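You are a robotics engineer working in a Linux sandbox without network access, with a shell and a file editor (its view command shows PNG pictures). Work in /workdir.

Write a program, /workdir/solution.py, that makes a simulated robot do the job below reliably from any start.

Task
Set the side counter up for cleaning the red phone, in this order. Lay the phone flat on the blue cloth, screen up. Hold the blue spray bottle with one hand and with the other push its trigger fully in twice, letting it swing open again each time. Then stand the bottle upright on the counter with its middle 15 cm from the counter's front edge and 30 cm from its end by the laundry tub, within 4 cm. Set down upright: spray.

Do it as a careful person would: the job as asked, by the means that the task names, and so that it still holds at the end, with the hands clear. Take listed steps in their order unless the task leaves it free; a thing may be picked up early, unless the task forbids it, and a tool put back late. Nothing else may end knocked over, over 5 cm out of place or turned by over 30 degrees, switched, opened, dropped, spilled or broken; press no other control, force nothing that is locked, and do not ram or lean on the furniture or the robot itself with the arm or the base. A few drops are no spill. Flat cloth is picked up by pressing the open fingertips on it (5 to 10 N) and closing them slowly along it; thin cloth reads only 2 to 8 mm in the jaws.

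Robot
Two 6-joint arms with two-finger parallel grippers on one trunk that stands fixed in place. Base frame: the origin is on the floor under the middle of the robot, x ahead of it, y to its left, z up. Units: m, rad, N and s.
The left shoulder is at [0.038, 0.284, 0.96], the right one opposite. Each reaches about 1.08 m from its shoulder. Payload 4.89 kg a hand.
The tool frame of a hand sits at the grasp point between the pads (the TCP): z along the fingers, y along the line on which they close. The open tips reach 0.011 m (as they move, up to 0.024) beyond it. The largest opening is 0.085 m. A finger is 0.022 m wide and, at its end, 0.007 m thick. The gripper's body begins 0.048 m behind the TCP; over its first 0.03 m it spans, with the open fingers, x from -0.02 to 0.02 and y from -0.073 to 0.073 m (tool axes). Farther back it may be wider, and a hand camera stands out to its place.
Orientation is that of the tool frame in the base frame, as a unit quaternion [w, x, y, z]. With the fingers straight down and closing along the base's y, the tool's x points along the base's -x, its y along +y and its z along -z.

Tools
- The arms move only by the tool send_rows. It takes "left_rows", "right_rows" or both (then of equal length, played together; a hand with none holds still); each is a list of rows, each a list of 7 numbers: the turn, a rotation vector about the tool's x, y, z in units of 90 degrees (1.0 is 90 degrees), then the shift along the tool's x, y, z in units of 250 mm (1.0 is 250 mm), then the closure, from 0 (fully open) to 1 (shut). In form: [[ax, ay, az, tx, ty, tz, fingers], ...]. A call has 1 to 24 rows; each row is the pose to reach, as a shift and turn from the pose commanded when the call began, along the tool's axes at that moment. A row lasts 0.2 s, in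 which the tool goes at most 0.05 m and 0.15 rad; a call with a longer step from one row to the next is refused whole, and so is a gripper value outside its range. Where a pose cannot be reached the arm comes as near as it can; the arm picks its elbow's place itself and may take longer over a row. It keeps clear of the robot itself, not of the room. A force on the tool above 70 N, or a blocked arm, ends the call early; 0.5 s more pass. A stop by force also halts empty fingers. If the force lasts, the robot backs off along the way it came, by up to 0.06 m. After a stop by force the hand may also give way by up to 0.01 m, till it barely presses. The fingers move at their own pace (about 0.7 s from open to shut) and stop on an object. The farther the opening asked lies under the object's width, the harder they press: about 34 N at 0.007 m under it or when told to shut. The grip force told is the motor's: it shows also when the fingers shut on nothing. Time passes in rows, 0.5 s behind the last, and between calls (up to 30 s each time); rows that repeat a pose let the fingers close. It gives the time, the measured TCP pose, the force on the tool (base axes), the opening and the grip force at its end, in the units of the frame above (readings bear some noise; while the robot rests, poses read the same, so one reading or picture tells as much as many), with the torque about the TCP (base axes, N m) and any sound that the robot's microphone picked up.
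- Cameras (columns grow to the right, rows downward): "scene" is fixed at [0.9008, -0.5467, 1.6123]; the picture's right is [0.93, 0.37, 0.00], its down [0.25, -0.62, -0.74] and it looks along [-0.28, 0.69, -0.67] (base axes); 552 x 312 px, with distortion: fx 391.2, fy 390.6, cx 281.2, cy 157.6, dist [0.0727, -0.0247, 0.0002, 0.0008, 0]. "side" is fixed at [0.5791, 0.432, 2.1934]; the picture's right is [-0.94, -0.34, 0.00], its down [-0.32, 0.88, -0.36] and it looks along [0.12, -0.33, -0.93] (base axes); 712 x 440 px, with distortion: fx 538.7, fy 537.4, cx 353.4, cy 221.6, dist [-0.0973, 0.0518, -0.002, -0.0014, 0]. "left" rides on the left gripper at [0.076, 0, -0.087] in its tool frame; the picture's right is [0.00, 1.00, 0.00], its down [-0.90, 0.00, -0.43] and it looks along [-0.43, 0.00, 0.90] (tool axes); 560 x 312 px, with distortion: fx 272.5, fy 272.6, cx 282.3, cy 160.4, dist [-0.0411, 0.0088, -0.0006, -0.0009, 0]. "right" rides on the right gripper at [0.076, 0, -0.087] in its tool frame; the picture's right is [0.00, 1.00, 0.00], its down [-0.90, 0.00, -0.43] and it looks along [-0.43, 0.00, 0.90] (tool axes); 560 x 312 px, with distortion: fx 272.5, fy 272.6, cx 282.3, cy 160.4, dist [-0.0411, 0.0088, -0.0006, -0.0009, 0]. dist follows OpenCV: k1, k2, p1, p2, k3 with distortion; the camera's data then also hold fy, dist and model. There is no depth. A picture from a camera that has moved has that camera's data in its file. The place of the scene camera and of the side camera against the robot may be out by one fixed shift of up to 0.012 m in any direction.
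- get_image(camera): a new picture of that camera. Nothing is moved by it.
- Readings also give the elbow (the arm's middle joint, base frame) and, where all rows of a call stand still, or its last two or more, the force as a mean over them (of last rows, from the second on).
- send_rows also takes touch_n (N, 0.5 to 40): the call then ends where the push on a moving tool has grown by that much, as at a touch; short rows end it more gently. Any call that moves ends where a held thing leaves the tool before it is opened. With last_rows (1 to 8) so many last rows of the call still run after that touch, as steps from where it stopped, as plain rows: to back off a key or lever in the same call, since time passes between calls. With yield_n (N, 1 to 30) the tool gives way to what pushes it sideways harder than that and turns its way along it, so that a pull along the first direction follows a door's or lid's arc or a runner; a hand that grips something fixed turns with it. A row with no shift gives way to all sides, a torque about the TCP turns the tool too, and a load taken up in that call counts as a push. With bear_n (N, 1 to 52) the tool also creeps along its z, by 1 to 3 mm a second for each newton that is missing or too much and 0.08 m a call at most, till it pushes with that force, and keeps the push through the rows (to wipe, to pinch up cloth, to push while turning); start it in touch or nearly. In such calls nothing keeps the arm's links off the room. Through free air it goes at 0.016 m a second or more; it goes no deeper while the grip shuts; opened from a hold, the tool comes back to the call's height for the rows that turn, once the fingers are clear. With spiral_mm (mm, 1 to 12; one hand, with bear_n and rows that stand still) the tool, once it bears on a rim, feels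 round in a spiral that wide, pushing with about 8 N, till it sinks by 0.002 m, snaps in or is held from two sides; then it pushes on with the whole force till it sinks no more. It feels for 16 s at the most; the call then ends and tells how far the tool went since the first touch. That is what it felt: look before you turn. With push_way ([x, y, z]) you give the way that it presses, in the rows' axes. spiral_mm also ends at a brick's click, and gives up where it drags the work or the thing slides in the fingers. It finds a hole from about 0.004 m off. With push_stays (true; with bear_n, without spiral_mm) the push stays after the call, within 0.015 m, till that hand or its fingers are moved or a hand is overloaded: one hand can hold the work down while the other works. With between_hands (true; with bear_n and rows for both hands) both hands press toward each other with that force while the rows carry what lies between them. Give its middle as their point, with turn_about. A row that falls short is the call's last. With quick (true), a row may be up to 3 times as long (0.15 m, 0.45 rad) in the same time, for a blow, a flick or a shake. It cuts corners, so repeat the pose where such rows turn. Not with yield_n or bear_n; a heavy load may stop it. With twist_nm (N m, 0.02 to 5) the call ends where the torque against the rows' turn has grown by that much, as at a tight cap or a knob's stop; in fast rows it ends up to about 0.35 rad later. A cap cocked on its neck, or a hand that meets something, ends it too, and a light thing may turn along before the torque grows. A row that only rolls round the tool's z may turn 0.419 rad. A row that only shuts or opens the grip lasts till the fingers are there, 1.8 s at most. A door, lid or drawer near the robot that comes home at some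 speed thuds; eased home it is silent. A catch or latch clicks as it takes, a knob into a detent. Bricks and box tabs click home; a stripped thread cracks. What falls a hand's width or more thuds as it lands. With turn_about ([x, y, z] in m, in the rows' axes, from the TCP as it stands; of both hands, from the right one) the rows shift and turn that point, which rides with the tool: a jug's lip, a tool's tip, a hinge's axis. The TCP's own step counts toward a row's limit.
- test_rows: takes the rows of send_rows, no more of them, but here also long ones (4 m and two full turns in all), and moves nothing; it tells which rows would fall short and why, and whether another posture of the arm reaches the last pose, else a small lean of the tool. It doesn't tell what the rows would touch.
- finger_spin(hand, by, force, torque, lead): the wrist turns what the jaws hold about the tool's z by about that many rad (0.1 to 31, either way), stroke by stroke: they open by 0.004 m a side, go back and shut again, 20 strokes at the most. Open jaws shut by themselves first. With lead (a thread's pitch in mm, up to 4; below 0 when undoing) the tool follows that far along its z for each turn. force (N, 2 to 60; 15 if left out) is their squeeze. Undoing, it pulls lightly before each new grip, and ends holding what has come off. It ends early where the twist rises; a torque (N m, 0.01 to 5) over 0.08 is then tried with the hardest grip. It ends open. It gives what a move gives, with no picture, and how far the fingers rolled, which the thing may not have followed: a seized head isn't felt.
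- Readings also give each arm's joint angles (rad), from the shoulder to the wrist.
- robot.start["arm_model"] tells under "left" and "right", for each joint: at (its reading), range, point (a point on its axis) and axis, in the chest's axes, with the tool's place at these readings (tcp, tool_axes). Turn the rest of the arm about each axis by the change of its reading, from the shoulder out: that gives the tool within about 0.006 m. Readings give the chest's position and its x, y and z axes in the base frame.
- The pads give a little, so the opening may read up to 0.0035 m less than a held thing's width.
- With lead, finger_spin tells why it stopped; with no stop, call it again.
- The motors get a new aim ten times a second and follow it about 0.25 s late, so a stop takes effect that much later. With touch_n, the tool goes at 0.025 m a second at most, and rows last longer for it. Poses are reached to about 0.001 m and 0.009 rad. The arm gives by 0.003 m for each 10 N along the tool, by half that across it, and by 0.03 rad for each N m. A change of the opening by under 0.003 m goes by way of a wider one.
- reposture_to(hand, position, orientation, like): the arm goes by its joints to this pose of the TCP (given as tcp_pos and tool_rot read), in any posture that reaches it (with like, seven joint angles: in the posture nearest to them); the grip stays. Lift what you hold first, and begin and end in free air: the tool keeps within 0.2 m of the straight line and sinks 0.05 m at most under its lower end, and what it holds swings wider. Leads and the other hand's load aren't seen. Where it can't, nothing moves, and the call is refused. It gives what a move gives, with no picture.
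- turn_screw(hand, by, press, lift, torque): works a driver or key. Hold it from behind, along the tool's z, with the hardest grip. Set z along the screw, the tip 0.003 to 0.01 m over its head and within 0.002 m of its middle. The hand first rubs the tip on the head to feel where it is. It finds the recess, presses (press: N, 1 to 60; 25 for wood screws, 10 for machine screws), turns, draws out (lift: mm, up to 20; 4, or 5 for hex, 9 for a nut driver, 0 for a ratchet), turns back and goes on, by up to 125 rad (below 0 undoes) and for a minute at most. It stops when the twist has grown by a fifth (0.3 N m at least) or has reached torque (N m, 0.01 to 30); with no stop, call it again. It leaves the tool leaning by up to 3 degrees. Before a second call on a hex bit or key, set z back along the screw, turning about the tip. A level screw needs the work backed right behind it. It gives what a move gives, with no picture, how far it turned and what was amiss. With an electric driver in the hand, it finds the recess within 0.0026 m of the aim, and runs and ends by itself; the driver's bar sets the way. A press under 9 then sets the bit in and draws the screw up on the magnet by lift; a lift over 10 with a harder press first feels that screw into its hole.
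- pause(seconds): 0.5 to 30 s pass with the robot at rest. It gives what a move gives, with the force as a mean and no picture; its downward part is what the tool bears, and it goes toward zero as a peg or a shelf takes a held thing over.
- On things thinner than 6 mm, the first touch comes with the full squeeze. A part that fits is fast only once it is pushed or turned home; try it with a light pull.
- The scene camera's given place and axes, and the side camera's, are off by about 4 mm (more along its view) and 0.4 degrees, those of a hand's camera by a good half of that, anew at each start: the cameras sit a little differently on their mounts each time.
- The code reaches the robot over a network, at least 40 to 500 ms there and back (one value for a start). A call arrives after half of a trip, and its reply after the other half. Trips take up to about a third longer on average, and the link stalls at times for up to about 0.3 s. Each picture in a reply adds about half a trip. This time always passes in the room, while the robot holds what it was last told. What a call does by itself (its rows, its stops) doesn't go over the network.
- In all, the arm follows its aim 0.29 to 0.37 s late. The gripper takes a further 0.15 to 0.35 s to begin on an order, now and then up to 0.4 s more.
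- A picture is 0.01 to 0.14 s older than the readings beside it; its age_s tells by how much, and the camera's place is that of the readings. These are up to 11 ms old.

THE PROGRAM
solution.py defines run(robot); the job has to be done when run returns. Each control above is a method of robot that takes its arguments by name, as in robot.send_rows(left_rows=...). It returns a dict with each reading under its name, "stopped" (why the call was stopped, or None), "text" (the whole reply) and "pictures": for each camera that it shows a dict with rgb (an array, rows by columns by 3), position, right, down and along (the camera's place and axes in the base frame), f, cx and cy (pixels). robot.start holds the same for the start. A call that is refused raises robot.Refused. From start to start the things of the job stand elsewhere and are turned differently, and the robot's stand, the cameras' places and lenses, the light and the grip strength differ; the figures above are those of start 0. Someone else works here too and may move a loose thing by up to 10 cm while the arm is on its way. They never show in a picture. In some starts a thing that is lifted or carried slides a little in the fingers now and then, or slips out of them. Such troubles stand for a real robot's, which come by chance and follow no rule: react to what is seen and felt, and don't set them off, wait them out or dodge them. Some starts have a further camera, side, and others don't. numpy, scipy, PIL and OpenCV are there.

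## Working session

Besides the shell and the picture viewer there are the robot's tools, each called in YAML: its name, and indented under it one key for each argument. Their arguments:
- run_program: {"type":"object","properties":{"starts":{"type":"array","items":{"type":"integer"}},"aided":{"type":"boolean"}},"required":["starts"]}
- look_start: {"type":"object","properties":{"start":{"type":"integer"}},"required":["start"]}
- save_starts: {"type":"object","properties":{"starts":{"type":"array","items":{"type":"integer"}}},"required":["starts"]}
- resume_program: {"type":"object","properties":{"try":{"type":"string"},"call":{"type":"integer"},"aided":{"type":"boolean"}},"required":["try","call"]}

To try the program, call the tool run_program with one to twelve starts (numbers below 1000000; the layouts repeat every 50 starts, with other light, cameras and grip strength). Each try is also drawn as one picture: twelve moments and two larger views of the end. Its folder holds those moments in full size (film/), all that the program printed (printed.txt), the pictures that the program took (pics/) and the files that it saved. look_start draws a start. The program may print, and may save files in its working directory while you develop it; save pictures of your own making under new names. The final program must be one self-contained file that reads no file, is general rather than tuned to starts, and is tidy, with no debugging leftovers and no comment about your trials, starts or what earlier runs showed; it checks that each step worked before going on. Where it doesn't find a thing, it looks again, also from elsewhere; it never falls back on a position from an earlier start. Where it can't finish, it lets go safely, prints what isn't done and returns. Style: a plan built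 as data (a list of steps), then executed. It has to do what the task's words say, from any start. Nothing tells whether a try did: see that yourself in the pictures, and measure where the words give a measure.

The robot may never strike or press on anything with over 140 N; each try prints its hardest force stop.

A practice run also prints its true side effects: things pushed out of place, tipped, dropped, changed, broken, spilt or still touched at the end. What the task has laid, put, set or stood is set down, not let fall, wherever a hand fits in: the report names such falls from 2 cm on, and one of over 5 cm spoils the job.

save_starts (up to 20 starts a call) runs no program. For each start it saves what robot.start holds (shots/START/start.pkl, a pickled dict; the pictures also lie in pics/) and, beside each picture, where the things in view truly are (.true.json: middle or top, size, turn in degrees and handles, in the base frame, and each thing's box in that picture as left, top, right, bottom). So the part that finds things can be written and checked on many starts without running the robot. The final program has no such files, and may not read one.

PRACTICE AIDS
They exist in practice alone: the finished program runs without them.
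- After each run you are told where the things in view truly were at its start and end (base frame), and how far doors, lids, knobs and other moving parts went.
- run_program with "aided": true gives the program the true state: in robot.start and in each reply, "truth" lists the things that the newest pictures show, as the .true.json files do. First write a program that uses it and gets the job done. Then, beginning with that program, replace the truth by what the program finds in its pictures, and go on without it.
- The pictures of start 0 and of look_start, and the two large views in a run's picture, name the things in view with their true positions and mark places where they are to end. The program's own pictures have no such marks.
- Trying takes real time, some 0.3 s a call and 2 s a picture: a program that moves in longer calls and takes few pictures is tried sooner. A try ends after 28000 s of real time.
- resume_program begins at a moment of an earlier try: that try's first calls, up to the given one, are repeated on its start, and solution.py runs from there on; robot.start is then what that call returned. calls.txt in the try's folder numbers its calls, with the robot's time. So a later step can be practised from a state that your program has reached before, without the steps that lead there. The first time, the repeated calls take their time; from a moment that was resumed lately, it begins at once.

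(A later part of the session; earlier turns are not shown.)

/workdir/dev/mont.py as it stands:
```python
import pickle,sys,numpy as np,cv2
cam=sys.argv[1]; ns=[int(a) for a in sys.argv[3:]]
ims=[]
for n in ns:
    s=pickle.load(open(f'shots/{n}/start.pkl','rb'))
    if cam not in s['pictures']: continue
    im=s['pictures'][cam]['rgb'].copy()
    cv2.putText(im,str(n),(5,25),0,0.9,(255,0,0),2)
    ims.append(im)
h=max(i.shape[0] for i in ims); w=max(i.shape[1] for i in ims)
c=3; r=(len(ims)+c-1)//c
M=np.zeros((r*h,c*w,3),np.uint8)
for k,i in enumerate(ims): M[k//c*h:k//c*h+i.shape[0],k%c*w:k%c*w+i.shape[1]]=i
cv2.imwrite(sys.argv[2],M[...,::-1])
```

View /workdir/dev/m1.png

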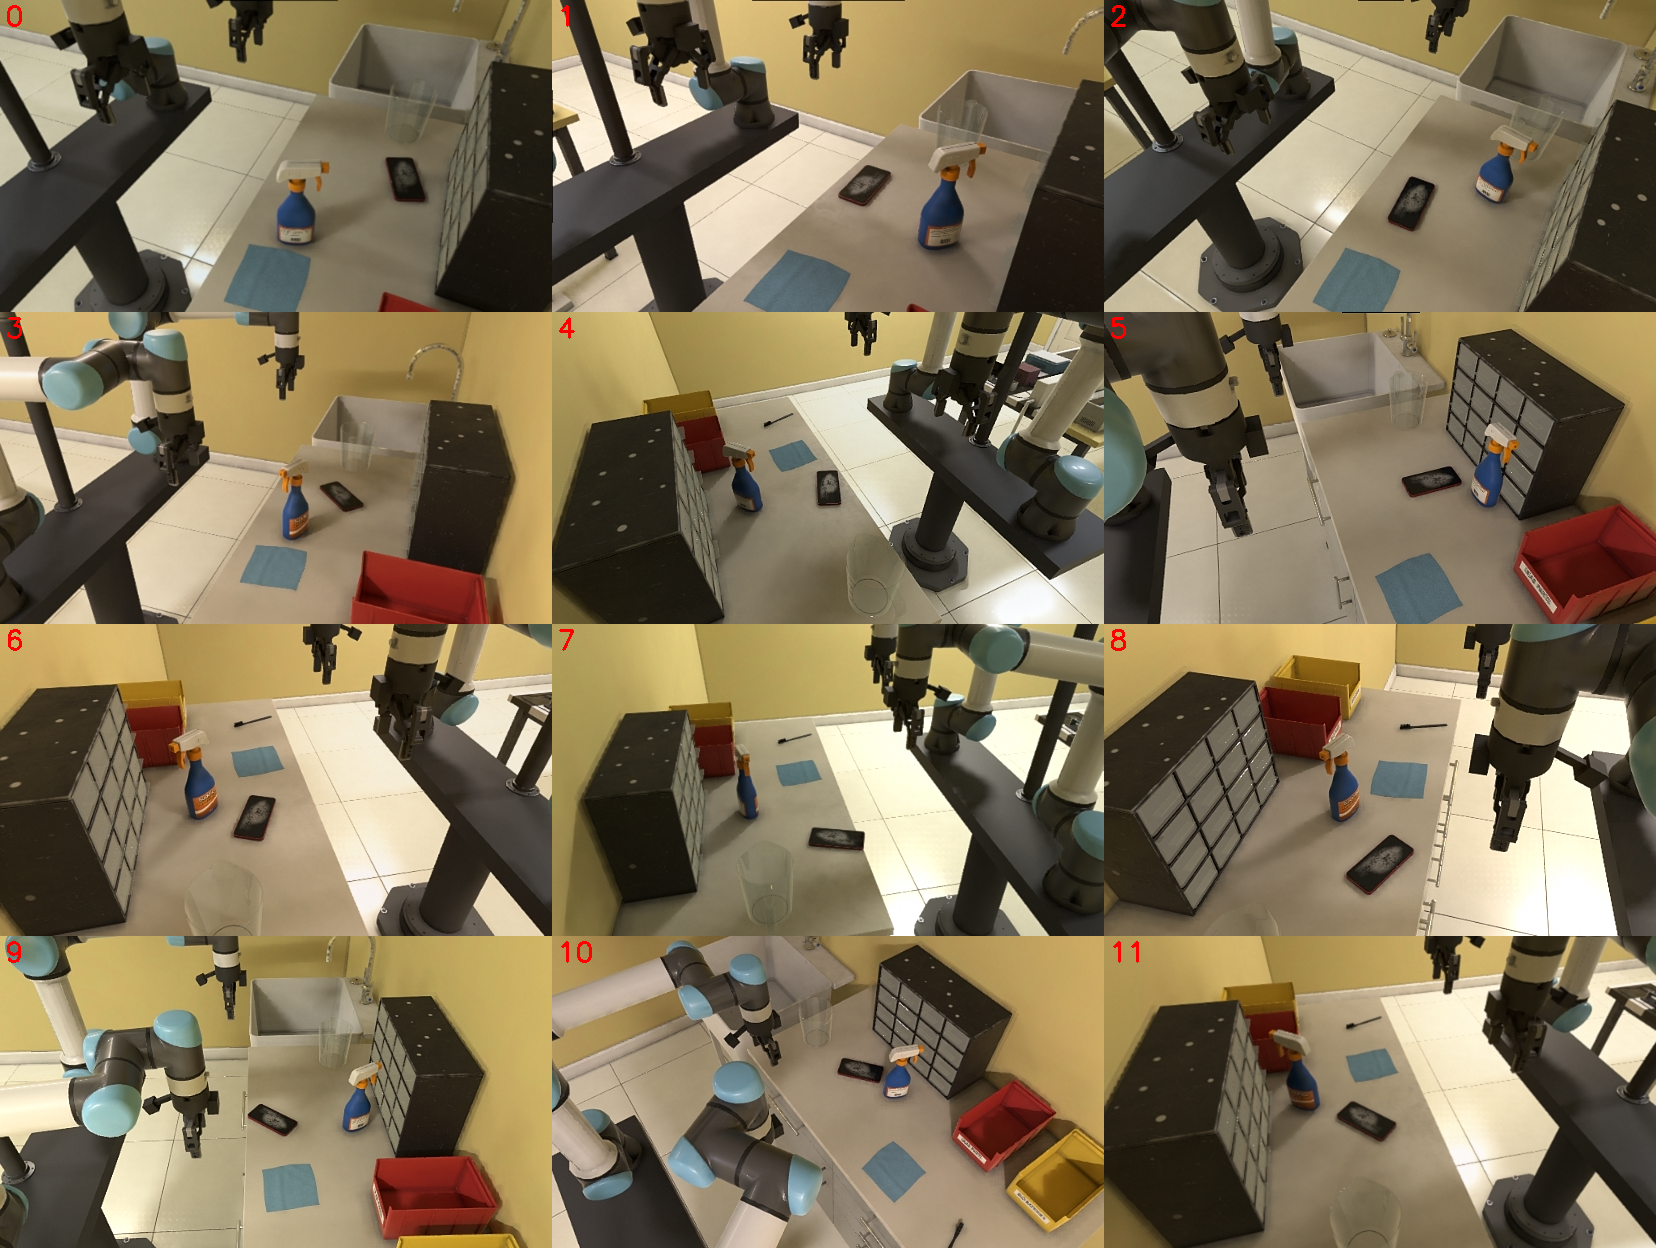

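View /workdir/dev/m2.png

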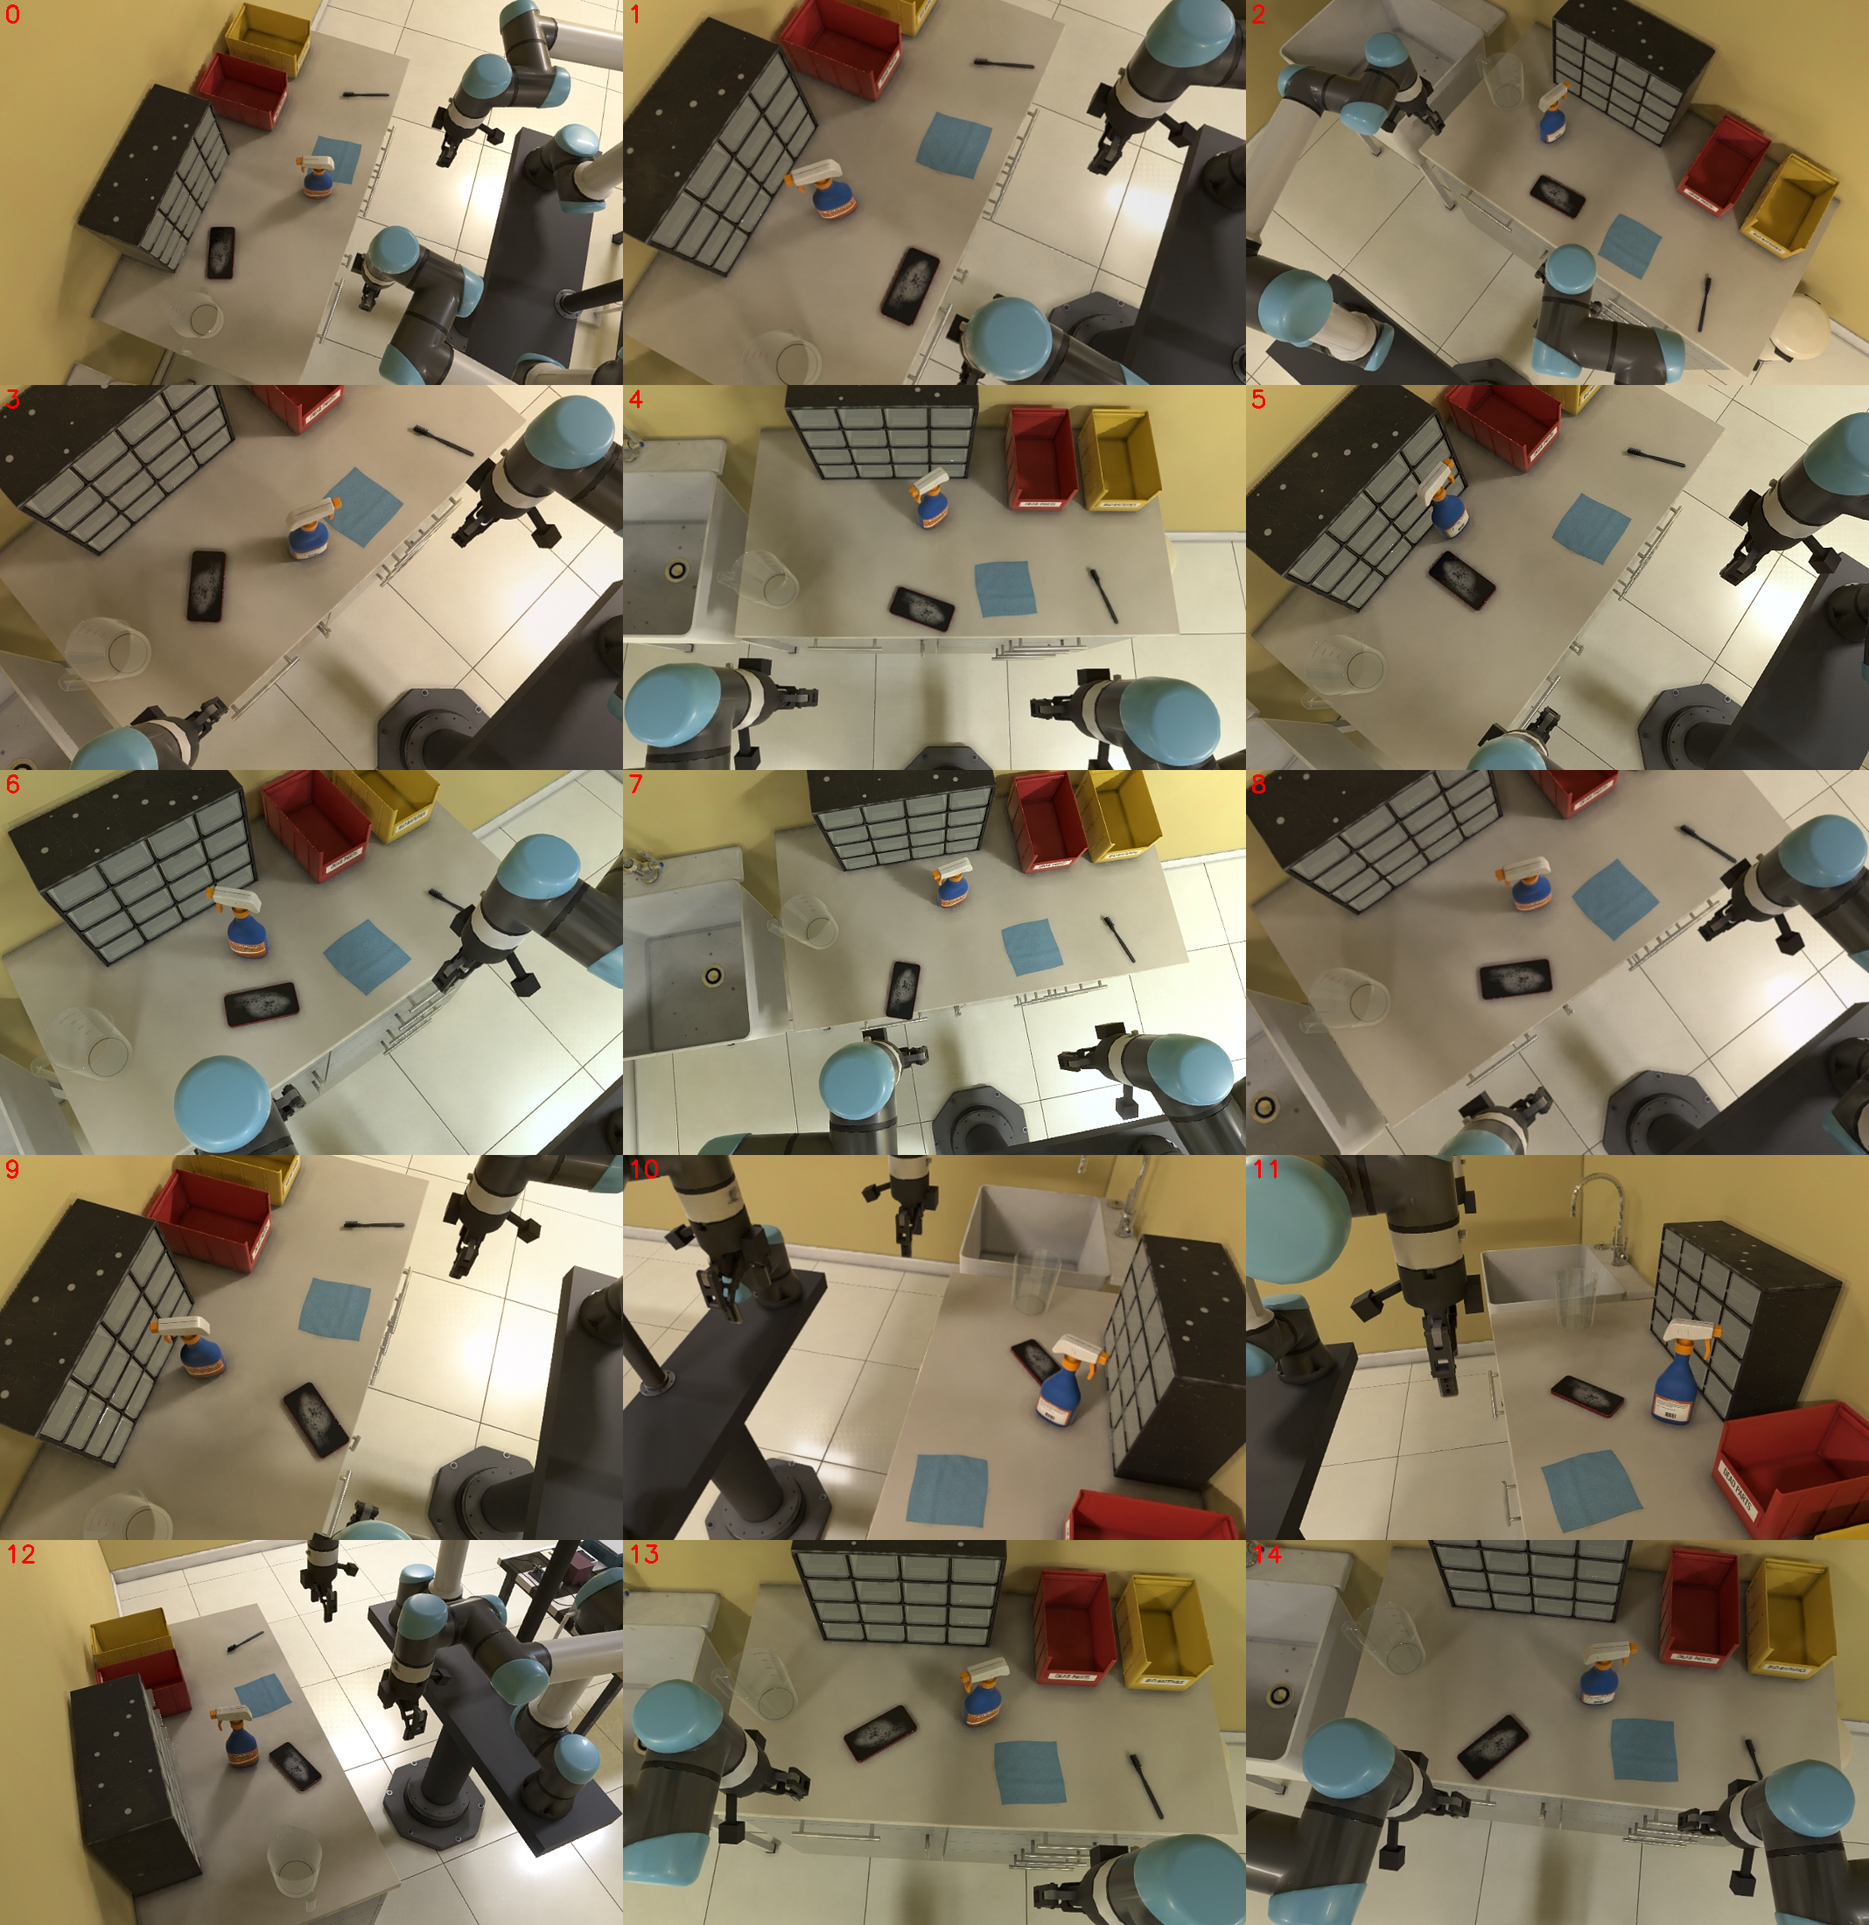

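```bash
cd /workdir; cat > dev/crop.py <<'E'
import pickle,sys,numpy as np,cv2,json,os
ims=[]
for n in range(20):
    s=pickle.load(open(f'shots/{n}/start.pkl','rb'))
    for cam in ['scene','side']:
        if cam not in s['pictures']: continue
        T={t['name']:t for t in json.load(open(f'shots/{n}/pics/000_{cam}.true.json'))['things']}
        if 'alcohol spray' not in T: continue
        b=T['alcohol spray']['box']
        im=s['pictures'][cam]['rgb']
        cx,cy=(b[0]+b[2])/2,(b[1]+b[3])/2; r=max(b[2]-b[0],b[3]-b[1])*0.6
        if r<48: continue
        k=200/r
        M=np.array([[k,0,200-k*cx],[0,k,200-k*cy]])
        c=cv2.warpAffine(im,M,(400,400),flags=cv2.INTER_CUBIC)
        cv2.putText(c,f'{n}{cam}',(5,25),0,0.7,(255,0,0),2)
        ims.append(c)
print(len(ims))
ims=ims[:16]
M=np.zeros((1600,1600,3),np.uint8)
for k,i in enumerate(ims): M[k//4*400:k//4*400+400,k%4*400:k%4*400+400]=i
cv2.imwrite('dev/m1.png',M[...,::-1])
E
python3 dev/crop.py; python3 dev/mont.py left dev/m2.png 0 1 2 3 4 5 6 7 8 9 10 11
```

```text
19
```

View /workdir/dev/m1.png

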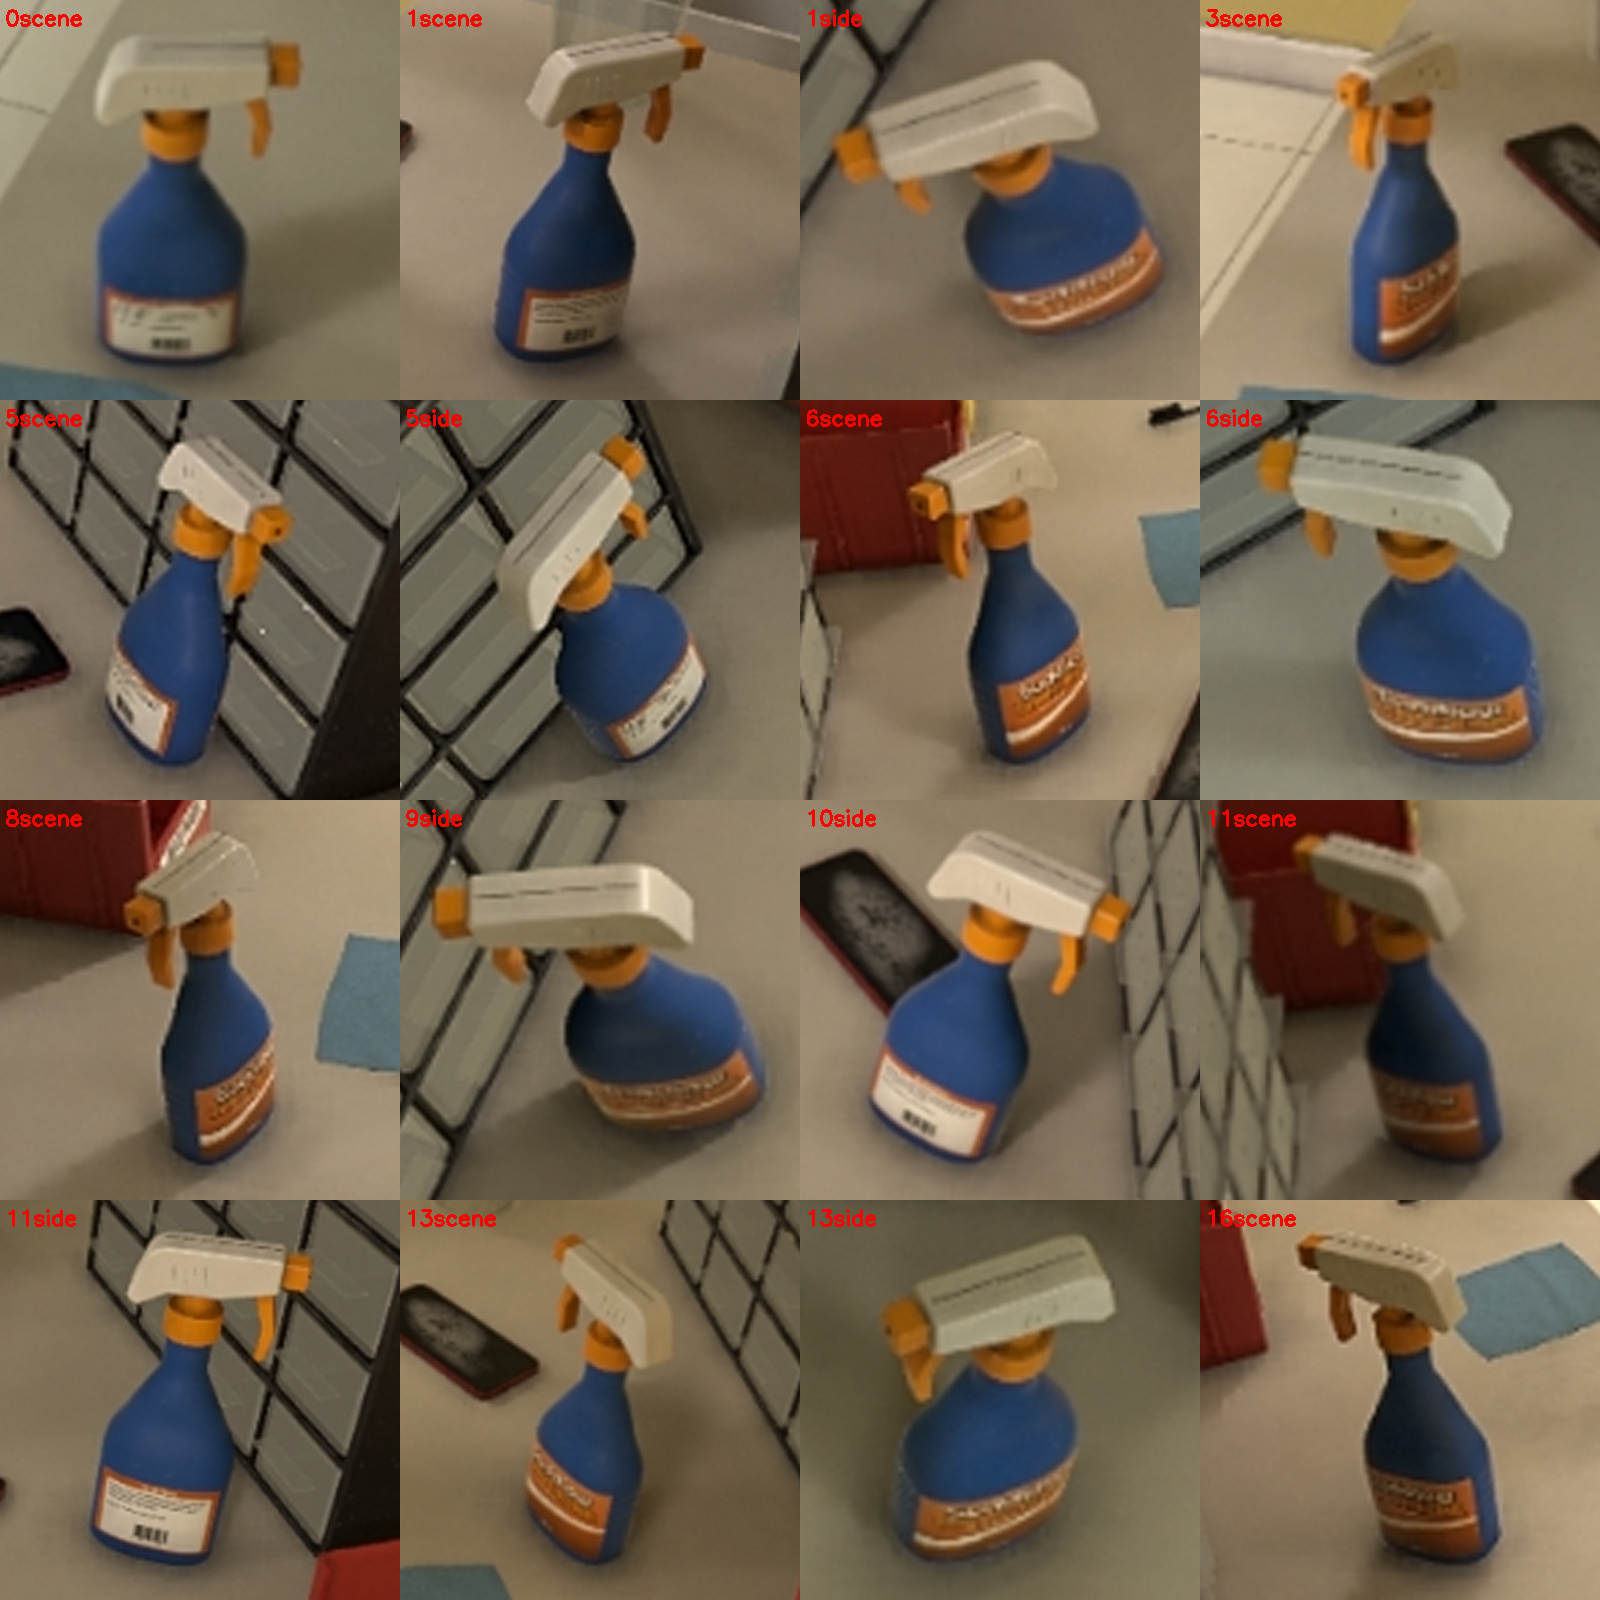

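View /workdir/dev/m2.png

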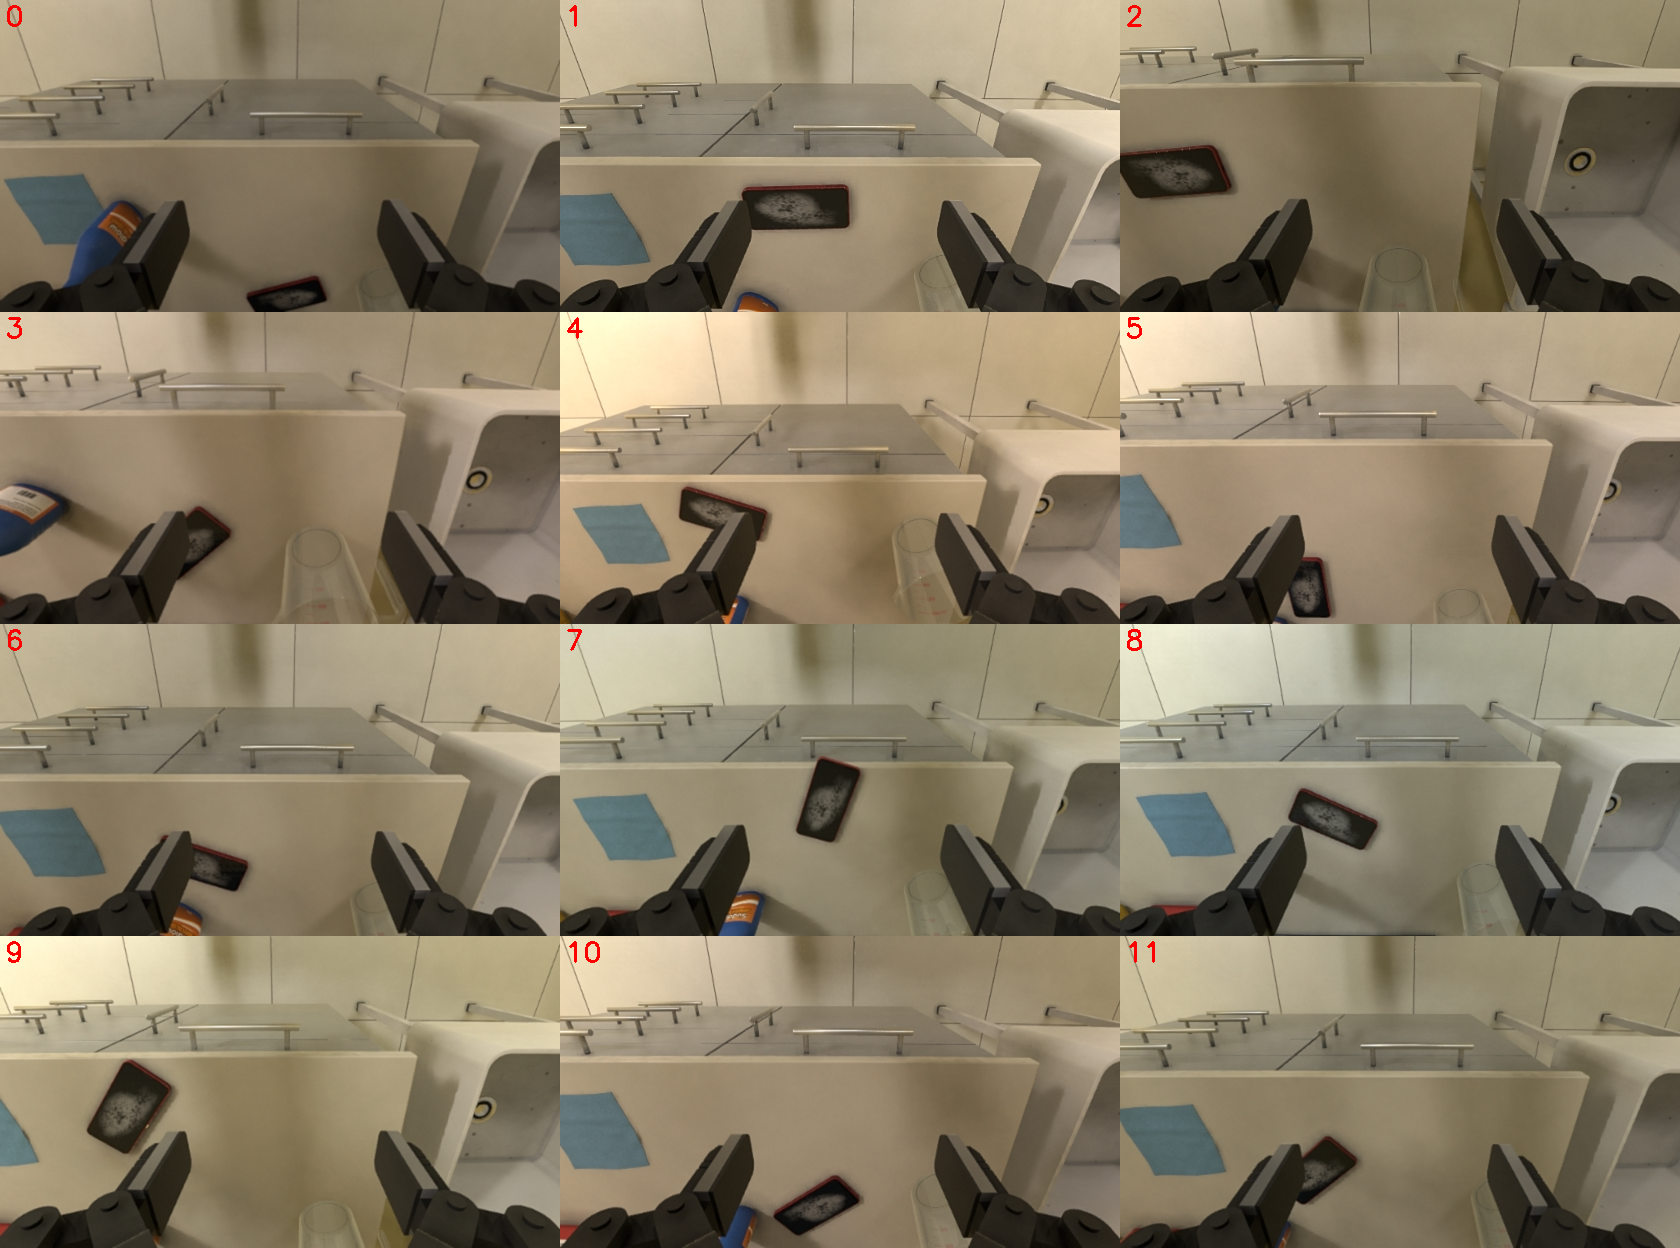

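```bash
cd /workdir; cat > dev/base.py <<'E'
import numpy as np, cv2, pickle, time
from scipy.spatial.transform import Rotation as Rot, Slerp

def unit(v):
    v=np.asarray(v,float); return v/np.linalg.norm(v,axis=-1,keepdims=True)
def pose(R,p):
    T=np.eye(4); T[:3,:3]=R; T[:3,3]=p; return T
def frame(z,x,p):
    z=unit(z); x=np.asarray(x,float); x=unit(x-z*(x@z)); return pose(np.column_stack([x,np.cross(z,x),z]),p)
def shifted(T,d):
    T=T.copy(); T[:3,3]+=d; return T
def along(T,d):
    return shifted(T,T[:3,:3]@np.asarray(d,float))
UP=np.array([0,0,1.])
class Arm:
    def __init__(s,start,hand):
        m=start['arm_model'][hand]; s.hand=hand
        s.M=np.array([1,1 if hand=='left' else -1,1.])
        P=np.array(m['point'])*s.M; s.chest=np.array(start['chest position'])
        s.P0=P[0]; l=unit(np.array(m['axis'][1])*np.array([s.M[1],1,s.M[1]]))
        flat=lambda v: np.linalg.norm(v-l*(v@l))
        s.a1=flat(P[3]-P[1]); s.a2=flat(P[4]-P[3]); s.d4=-(P[5]-P[0])@l
        a5=unit(np.array(m['axis'][5])*np.array([s.M[1],1,s.M[1]])); tcp=np.array(m['tcp'])*s.M
        s.d5=(tcp-P[5])@a5; s.d6=np.linalg.norm(tcp-P[5]-a5*s.d5)
        s.lim=np.array(m['range'])[[0,1,3,4,5,6]]
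    def ik(s,T,flip=1):
        R=T[:3,:3]*s.M[:,None]*s.M[None,:]; p=(T[:3,3]-s.chest)*s.M-s.P0
        z=R[:,2]; W=p-s.d6*z; r=np.hypot(W[0],W[1])
        psi=np.arctan2(W[1],W[0])+np.arcsin(s.d4/r)
        f=np.array([np.cos(psi),np.sin(psi),0]); l=np.array([-f[1],f[0],0])
        j5=flip*np.arccos(np.clip(-z@l,-1,1)); n=(z+np.cos(j5)*l)/np.sin(j5); a5=np.cross(n,l)
        phi=np.arctan2(-a5[2],a5@f); V=W-s.d5*a5; u,v=V@f,V[2]
        c=(u*u+v*v-s.a1**2-s.a2**2)/(2*s.a1*s.a2)
        if abs(c)>1: return None
        j3=np.arccos(c); j1=np.arctan2(u,v)-np.arctan2(s.a2*np.sin(j3),s.a1+s.a2*c)
        j4=(j1+j3-phi-s.lim[3,0])%(2*np.pi)+s.lim[3,0]
        j6=np.arctan2(R[:,0]@np.cross(z,a5),-R[:,0]@a5)
        return np.array([-psi,j1,j3,j4,j5,j6])
    def fk(s,q):
        psi=-q[0]; f=np.array([np.cos(psi),np.sin(psi),0]); l=np.array([-f[1],f[0],0])
        V=s.a1*(np.sin(q[1])*f+np.cos(q[1])*UP)+s.a2*(np.sin(q[1]+q[2])*f+np.cos(q[1]+q[2])*UP)
        phi=q[1]+q[2]-q[3]; a5=np.cos(phi)*f-np.sin(phi)*UP; n=-np.cos(phi)*UP-np.sin(phi)*f
        z=np.sin(q[4])*n-np.cos(q[4])*l; x=-a5*np.cos(q[5])+np.cross(z,a5)*np.sin(q[5])
        p=s.P0+V-s.d4*l+s.d5*a5+s.d6*z; R=np.column_stack([x,np.cross(z,x),z])
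        return pose(R*s.M[:,None]*s.M[None,:],p*s.M+s.chest)

class Bot:
    def __init__(s,robot):
        s.r=robot; s.st=dict(robot.start); s.arm={h:Arm(robot.start,h) for h in('left','right')} if 'arm_model' in robot.start else None
        s.grip={h:0.0 for h in('left','right')}; s.log=[]
    def T(s,h):
        w,x,y,z=s.st[h+'_tool_rot']; return pose(Rot.from_quat([x,y,z,w]).as_matrix(),s.st[h+'_tcp_pos'])
    def q(s,h): return np.array(s.st[h+'_joint angles'])[[0,1,3,4,5,6]]
    def call(s,name,**k):
        r=getattr(s.r,name)(**k); s.st.update(r); s.last=r
        if r.get('stopped'): print('STOP',name,r['stopped'])
        return r
    def rows(s,h,Ts,**k):
        for i in range(0,len(Ts),24):
            B=np.linalg.inv(s.T(h)); rows=[]
            for T in Ts[i:i+24]:
                D=B@T; rows.append([*(Rot.from_matrix(D[:3,:3]).as_rotvec()/(np.pi/2)),*(D[:3,3]/0.25),s.grip[h]])
            r=s.call('send_rows',**{h+'_rows':[[float(a) for a in w] for w in rows]},**k)
            if r['stopped']: break
        return r
    def line(s,h,T,step=0.03,**k):
        A=s.T(h); rv=Rot.from_matrix(A[:3,:3].T@T[:3,:3]).as_rotvec(); d=T[:3,3]-A[:3,3]
        n=int(max(1,np.ceil(np.linalg.norm(d)/step),np.ceil(np.linalg.norm(rv)/0.12)))
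        return s.rows(h,[pose(A[:3,:3]@Rot.from_rotvec(rv*i/n).as_matrix(),A[:3,3]+d*i/n) for i in range(1,n+1)],**k)
    def joint(s,h,T):
        a=s.arm[h]; q0=s.q(h); q1=a.ik(T)
        assert q1 is not None,'unreachable'
        n=int(np.ceil(np.abs(q1-q0).max()/0.03))+1
        P=[a.fk(q0+(q1-q0)*i/n) for i in range(1,n+1)]; out=[]; last=s.T(h)
        for i,Tn in enumerate(P):
            nx=P[min(i+1,n-1)]
            if i==n-1 or np.linalg.norm(nx[:3,3]-last[:3,3])>0.04 or Rot.from_matrix(last[:3,:3].T@nx[:3,:3]).magnitude()>0.12: out.append(Tn); last=Tn
        return s.rows(h,out)
    def fingers(s,h,c):
        s.grip[h]=c; return s.call('send_rows',**{h+'_rows':[[0,0,0,0,0,0,c]]})
    def pic(s,cam,tag=''):
        r=s.call('get_image',camera=cam); p=r['pictures'][cam]
        s.log.append(dict(cam=cam,tag=tag,pic=p,truth=r.get('truth'),st={k:v for k,v in s.st.items() if k not in('pictures','truth','text')}))
        return p
    def save(s): pickle.dump(s.log,open('log.pkl','wb'))
CAMP=np.array([0.076,0,-0.087]); CAMZ=unit([-0.43,0,0.9])
def look_pose(eye,target,up):
    """tool pose whose camera sits at eye, looks at target; tool +x toward up"""
    C=frame(np.asarray(target)-eye,up,eye); K=frame(CAMZ,[1,0,0],CAMP)
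    return C@np.linalg.inv(K)
def project(p,X):
    X=np.asarray(X,float)-p['position']; z=X@p['along']; x=X@p['right']/z; y=X@p['down']/z
    k1,k2,p1,p2,k3=p.get('dist',np.zeros(5)); r=x*x+y*y; g=1+r*(k1+r*(k2+r*k3))
    return np.stack([p['f']*(x*g+2*p1*x*y+p2*(r+2*x*x))+p['cx'],p.get('fy',p['f'])*(y*g+p1*(r+2*y*y)+2*p2*x*y)+p['cy']],-1)
def rays(p,uv):
    K=np.array([[p['f'],0,p['cx']],[0,p.get('fy',p['f']),p['cy']],[0,0,1]])
    n=cv2.undistortPoints(np.asarray(uv,float).reshape(-1,1,2),K,np.asarray(p.get('dist',np.zeros(5)),float)).reshape(-1,2)
    return n[:,:1]*p['right']+n[:,1:]*p['down']+p['along']
def on_plane(p,uv,z):
    d=rays(p,uv); return p['position']+d*((z-p['position'][2])/d[:,2:])
E
cat > dev/t1.py <<'E'
import sys; sys.path.insert(0,'dev')
from base import *
np.set_printoptions(precision=4,suppress=True)
for n in [0,2,10]:
    s=pickle.load(open(f'shots/{n}/start.pkl','rb'))
    class R: start=s
    b=Bot(R)
    for h in('left','right'):
        a=b.arm[h]; print(a.a1,a.a2,a.d4,a.d5,a.d6); print(a.ik(b.T(h)),b.q(h),(a.fk(b.q(h))-b.T(h))[:3,3])
s=pickle.load(open('shots/4/start.pkl','rb'))
cv2.imwrite('dev/m1.png',cv2.resize(s['pictures']['side']['rgb'],None,fx=2,fy=2,interpolation=cv2.INTER_CUBIC)[...,::-1])
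s=pickle.load(open('shots/11/start.pkl','rb'))
cv2.imwrite('dev/m2.png',cv2.resize(s['pictures']['side']['rgb'],None,fx=2,fy=2,interpolation=cv2.INTER_CUBIC)[...,::-1])
E
python3 dev/t1.py
```

```text
0.425002903448314 0.39204302976447614 0.1339609524801243 0.10002063648052734 0.24200000470667393
[ 0.1623 -0.0035  1.4674  1.464   1.5708  0.1623] [ 0.162 -0.003  1.468  1.464  1.571  0.162] [ 0.0001  0.0002 -0.0005]
0.4249921139333979 0.3920700562135357 0.13396335046320196 0.1000979708938393 0.24201001265017127
[ 0.3488 -0.0301  1.3672  1.3371  1.5708  0.3488] [ 0.349 -0.03   1.367  1.337  1.571  0.349] [0. 0. 0.]
0.4249766045478554 0.3920317588836052 0.1340576767681014 0.09999128982547376 0.2421000040459275
[-0.3198  0.112   1.4336  1.5456  1.5708 -0.3198] [-0.319  0.112  1.433  1.545  1.571 -0.319] [ 0.     -0.0004  0.0002]
0.42495418391439854 0.3920335951775483 0.13399648252527785 0.09992121879941768 0.24210000006947313
[0.4468 0.0665 1.3708 1.4373 1.5708 0.4468] [0.447 0.066 1.37  1.436 1.571 0.447] [-0.0003 -0.0001  0.0005]
0.424965153244137 0.3920086223329206 0.13401138422091702 0.10001817260261842 0.24203002943691268
[0.0984 0.056  1.463  1.5189 1.5708 0.0984] [0.098 0.056 1.463 1.52  1.571 0.098] [0.0003 0.0002 0.0001]
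0.4249933824548312 0.3920105734472939 0.13397207167179986 0.10002467601858352 0.24205004479937078
[ 0.5179 -0.0889  1.423   1.3341  1.5708  0.5179] [ 0.518 -0.089  1.424  1.335  1.571  0.518] [ 0.      0.     -0.0004]
```

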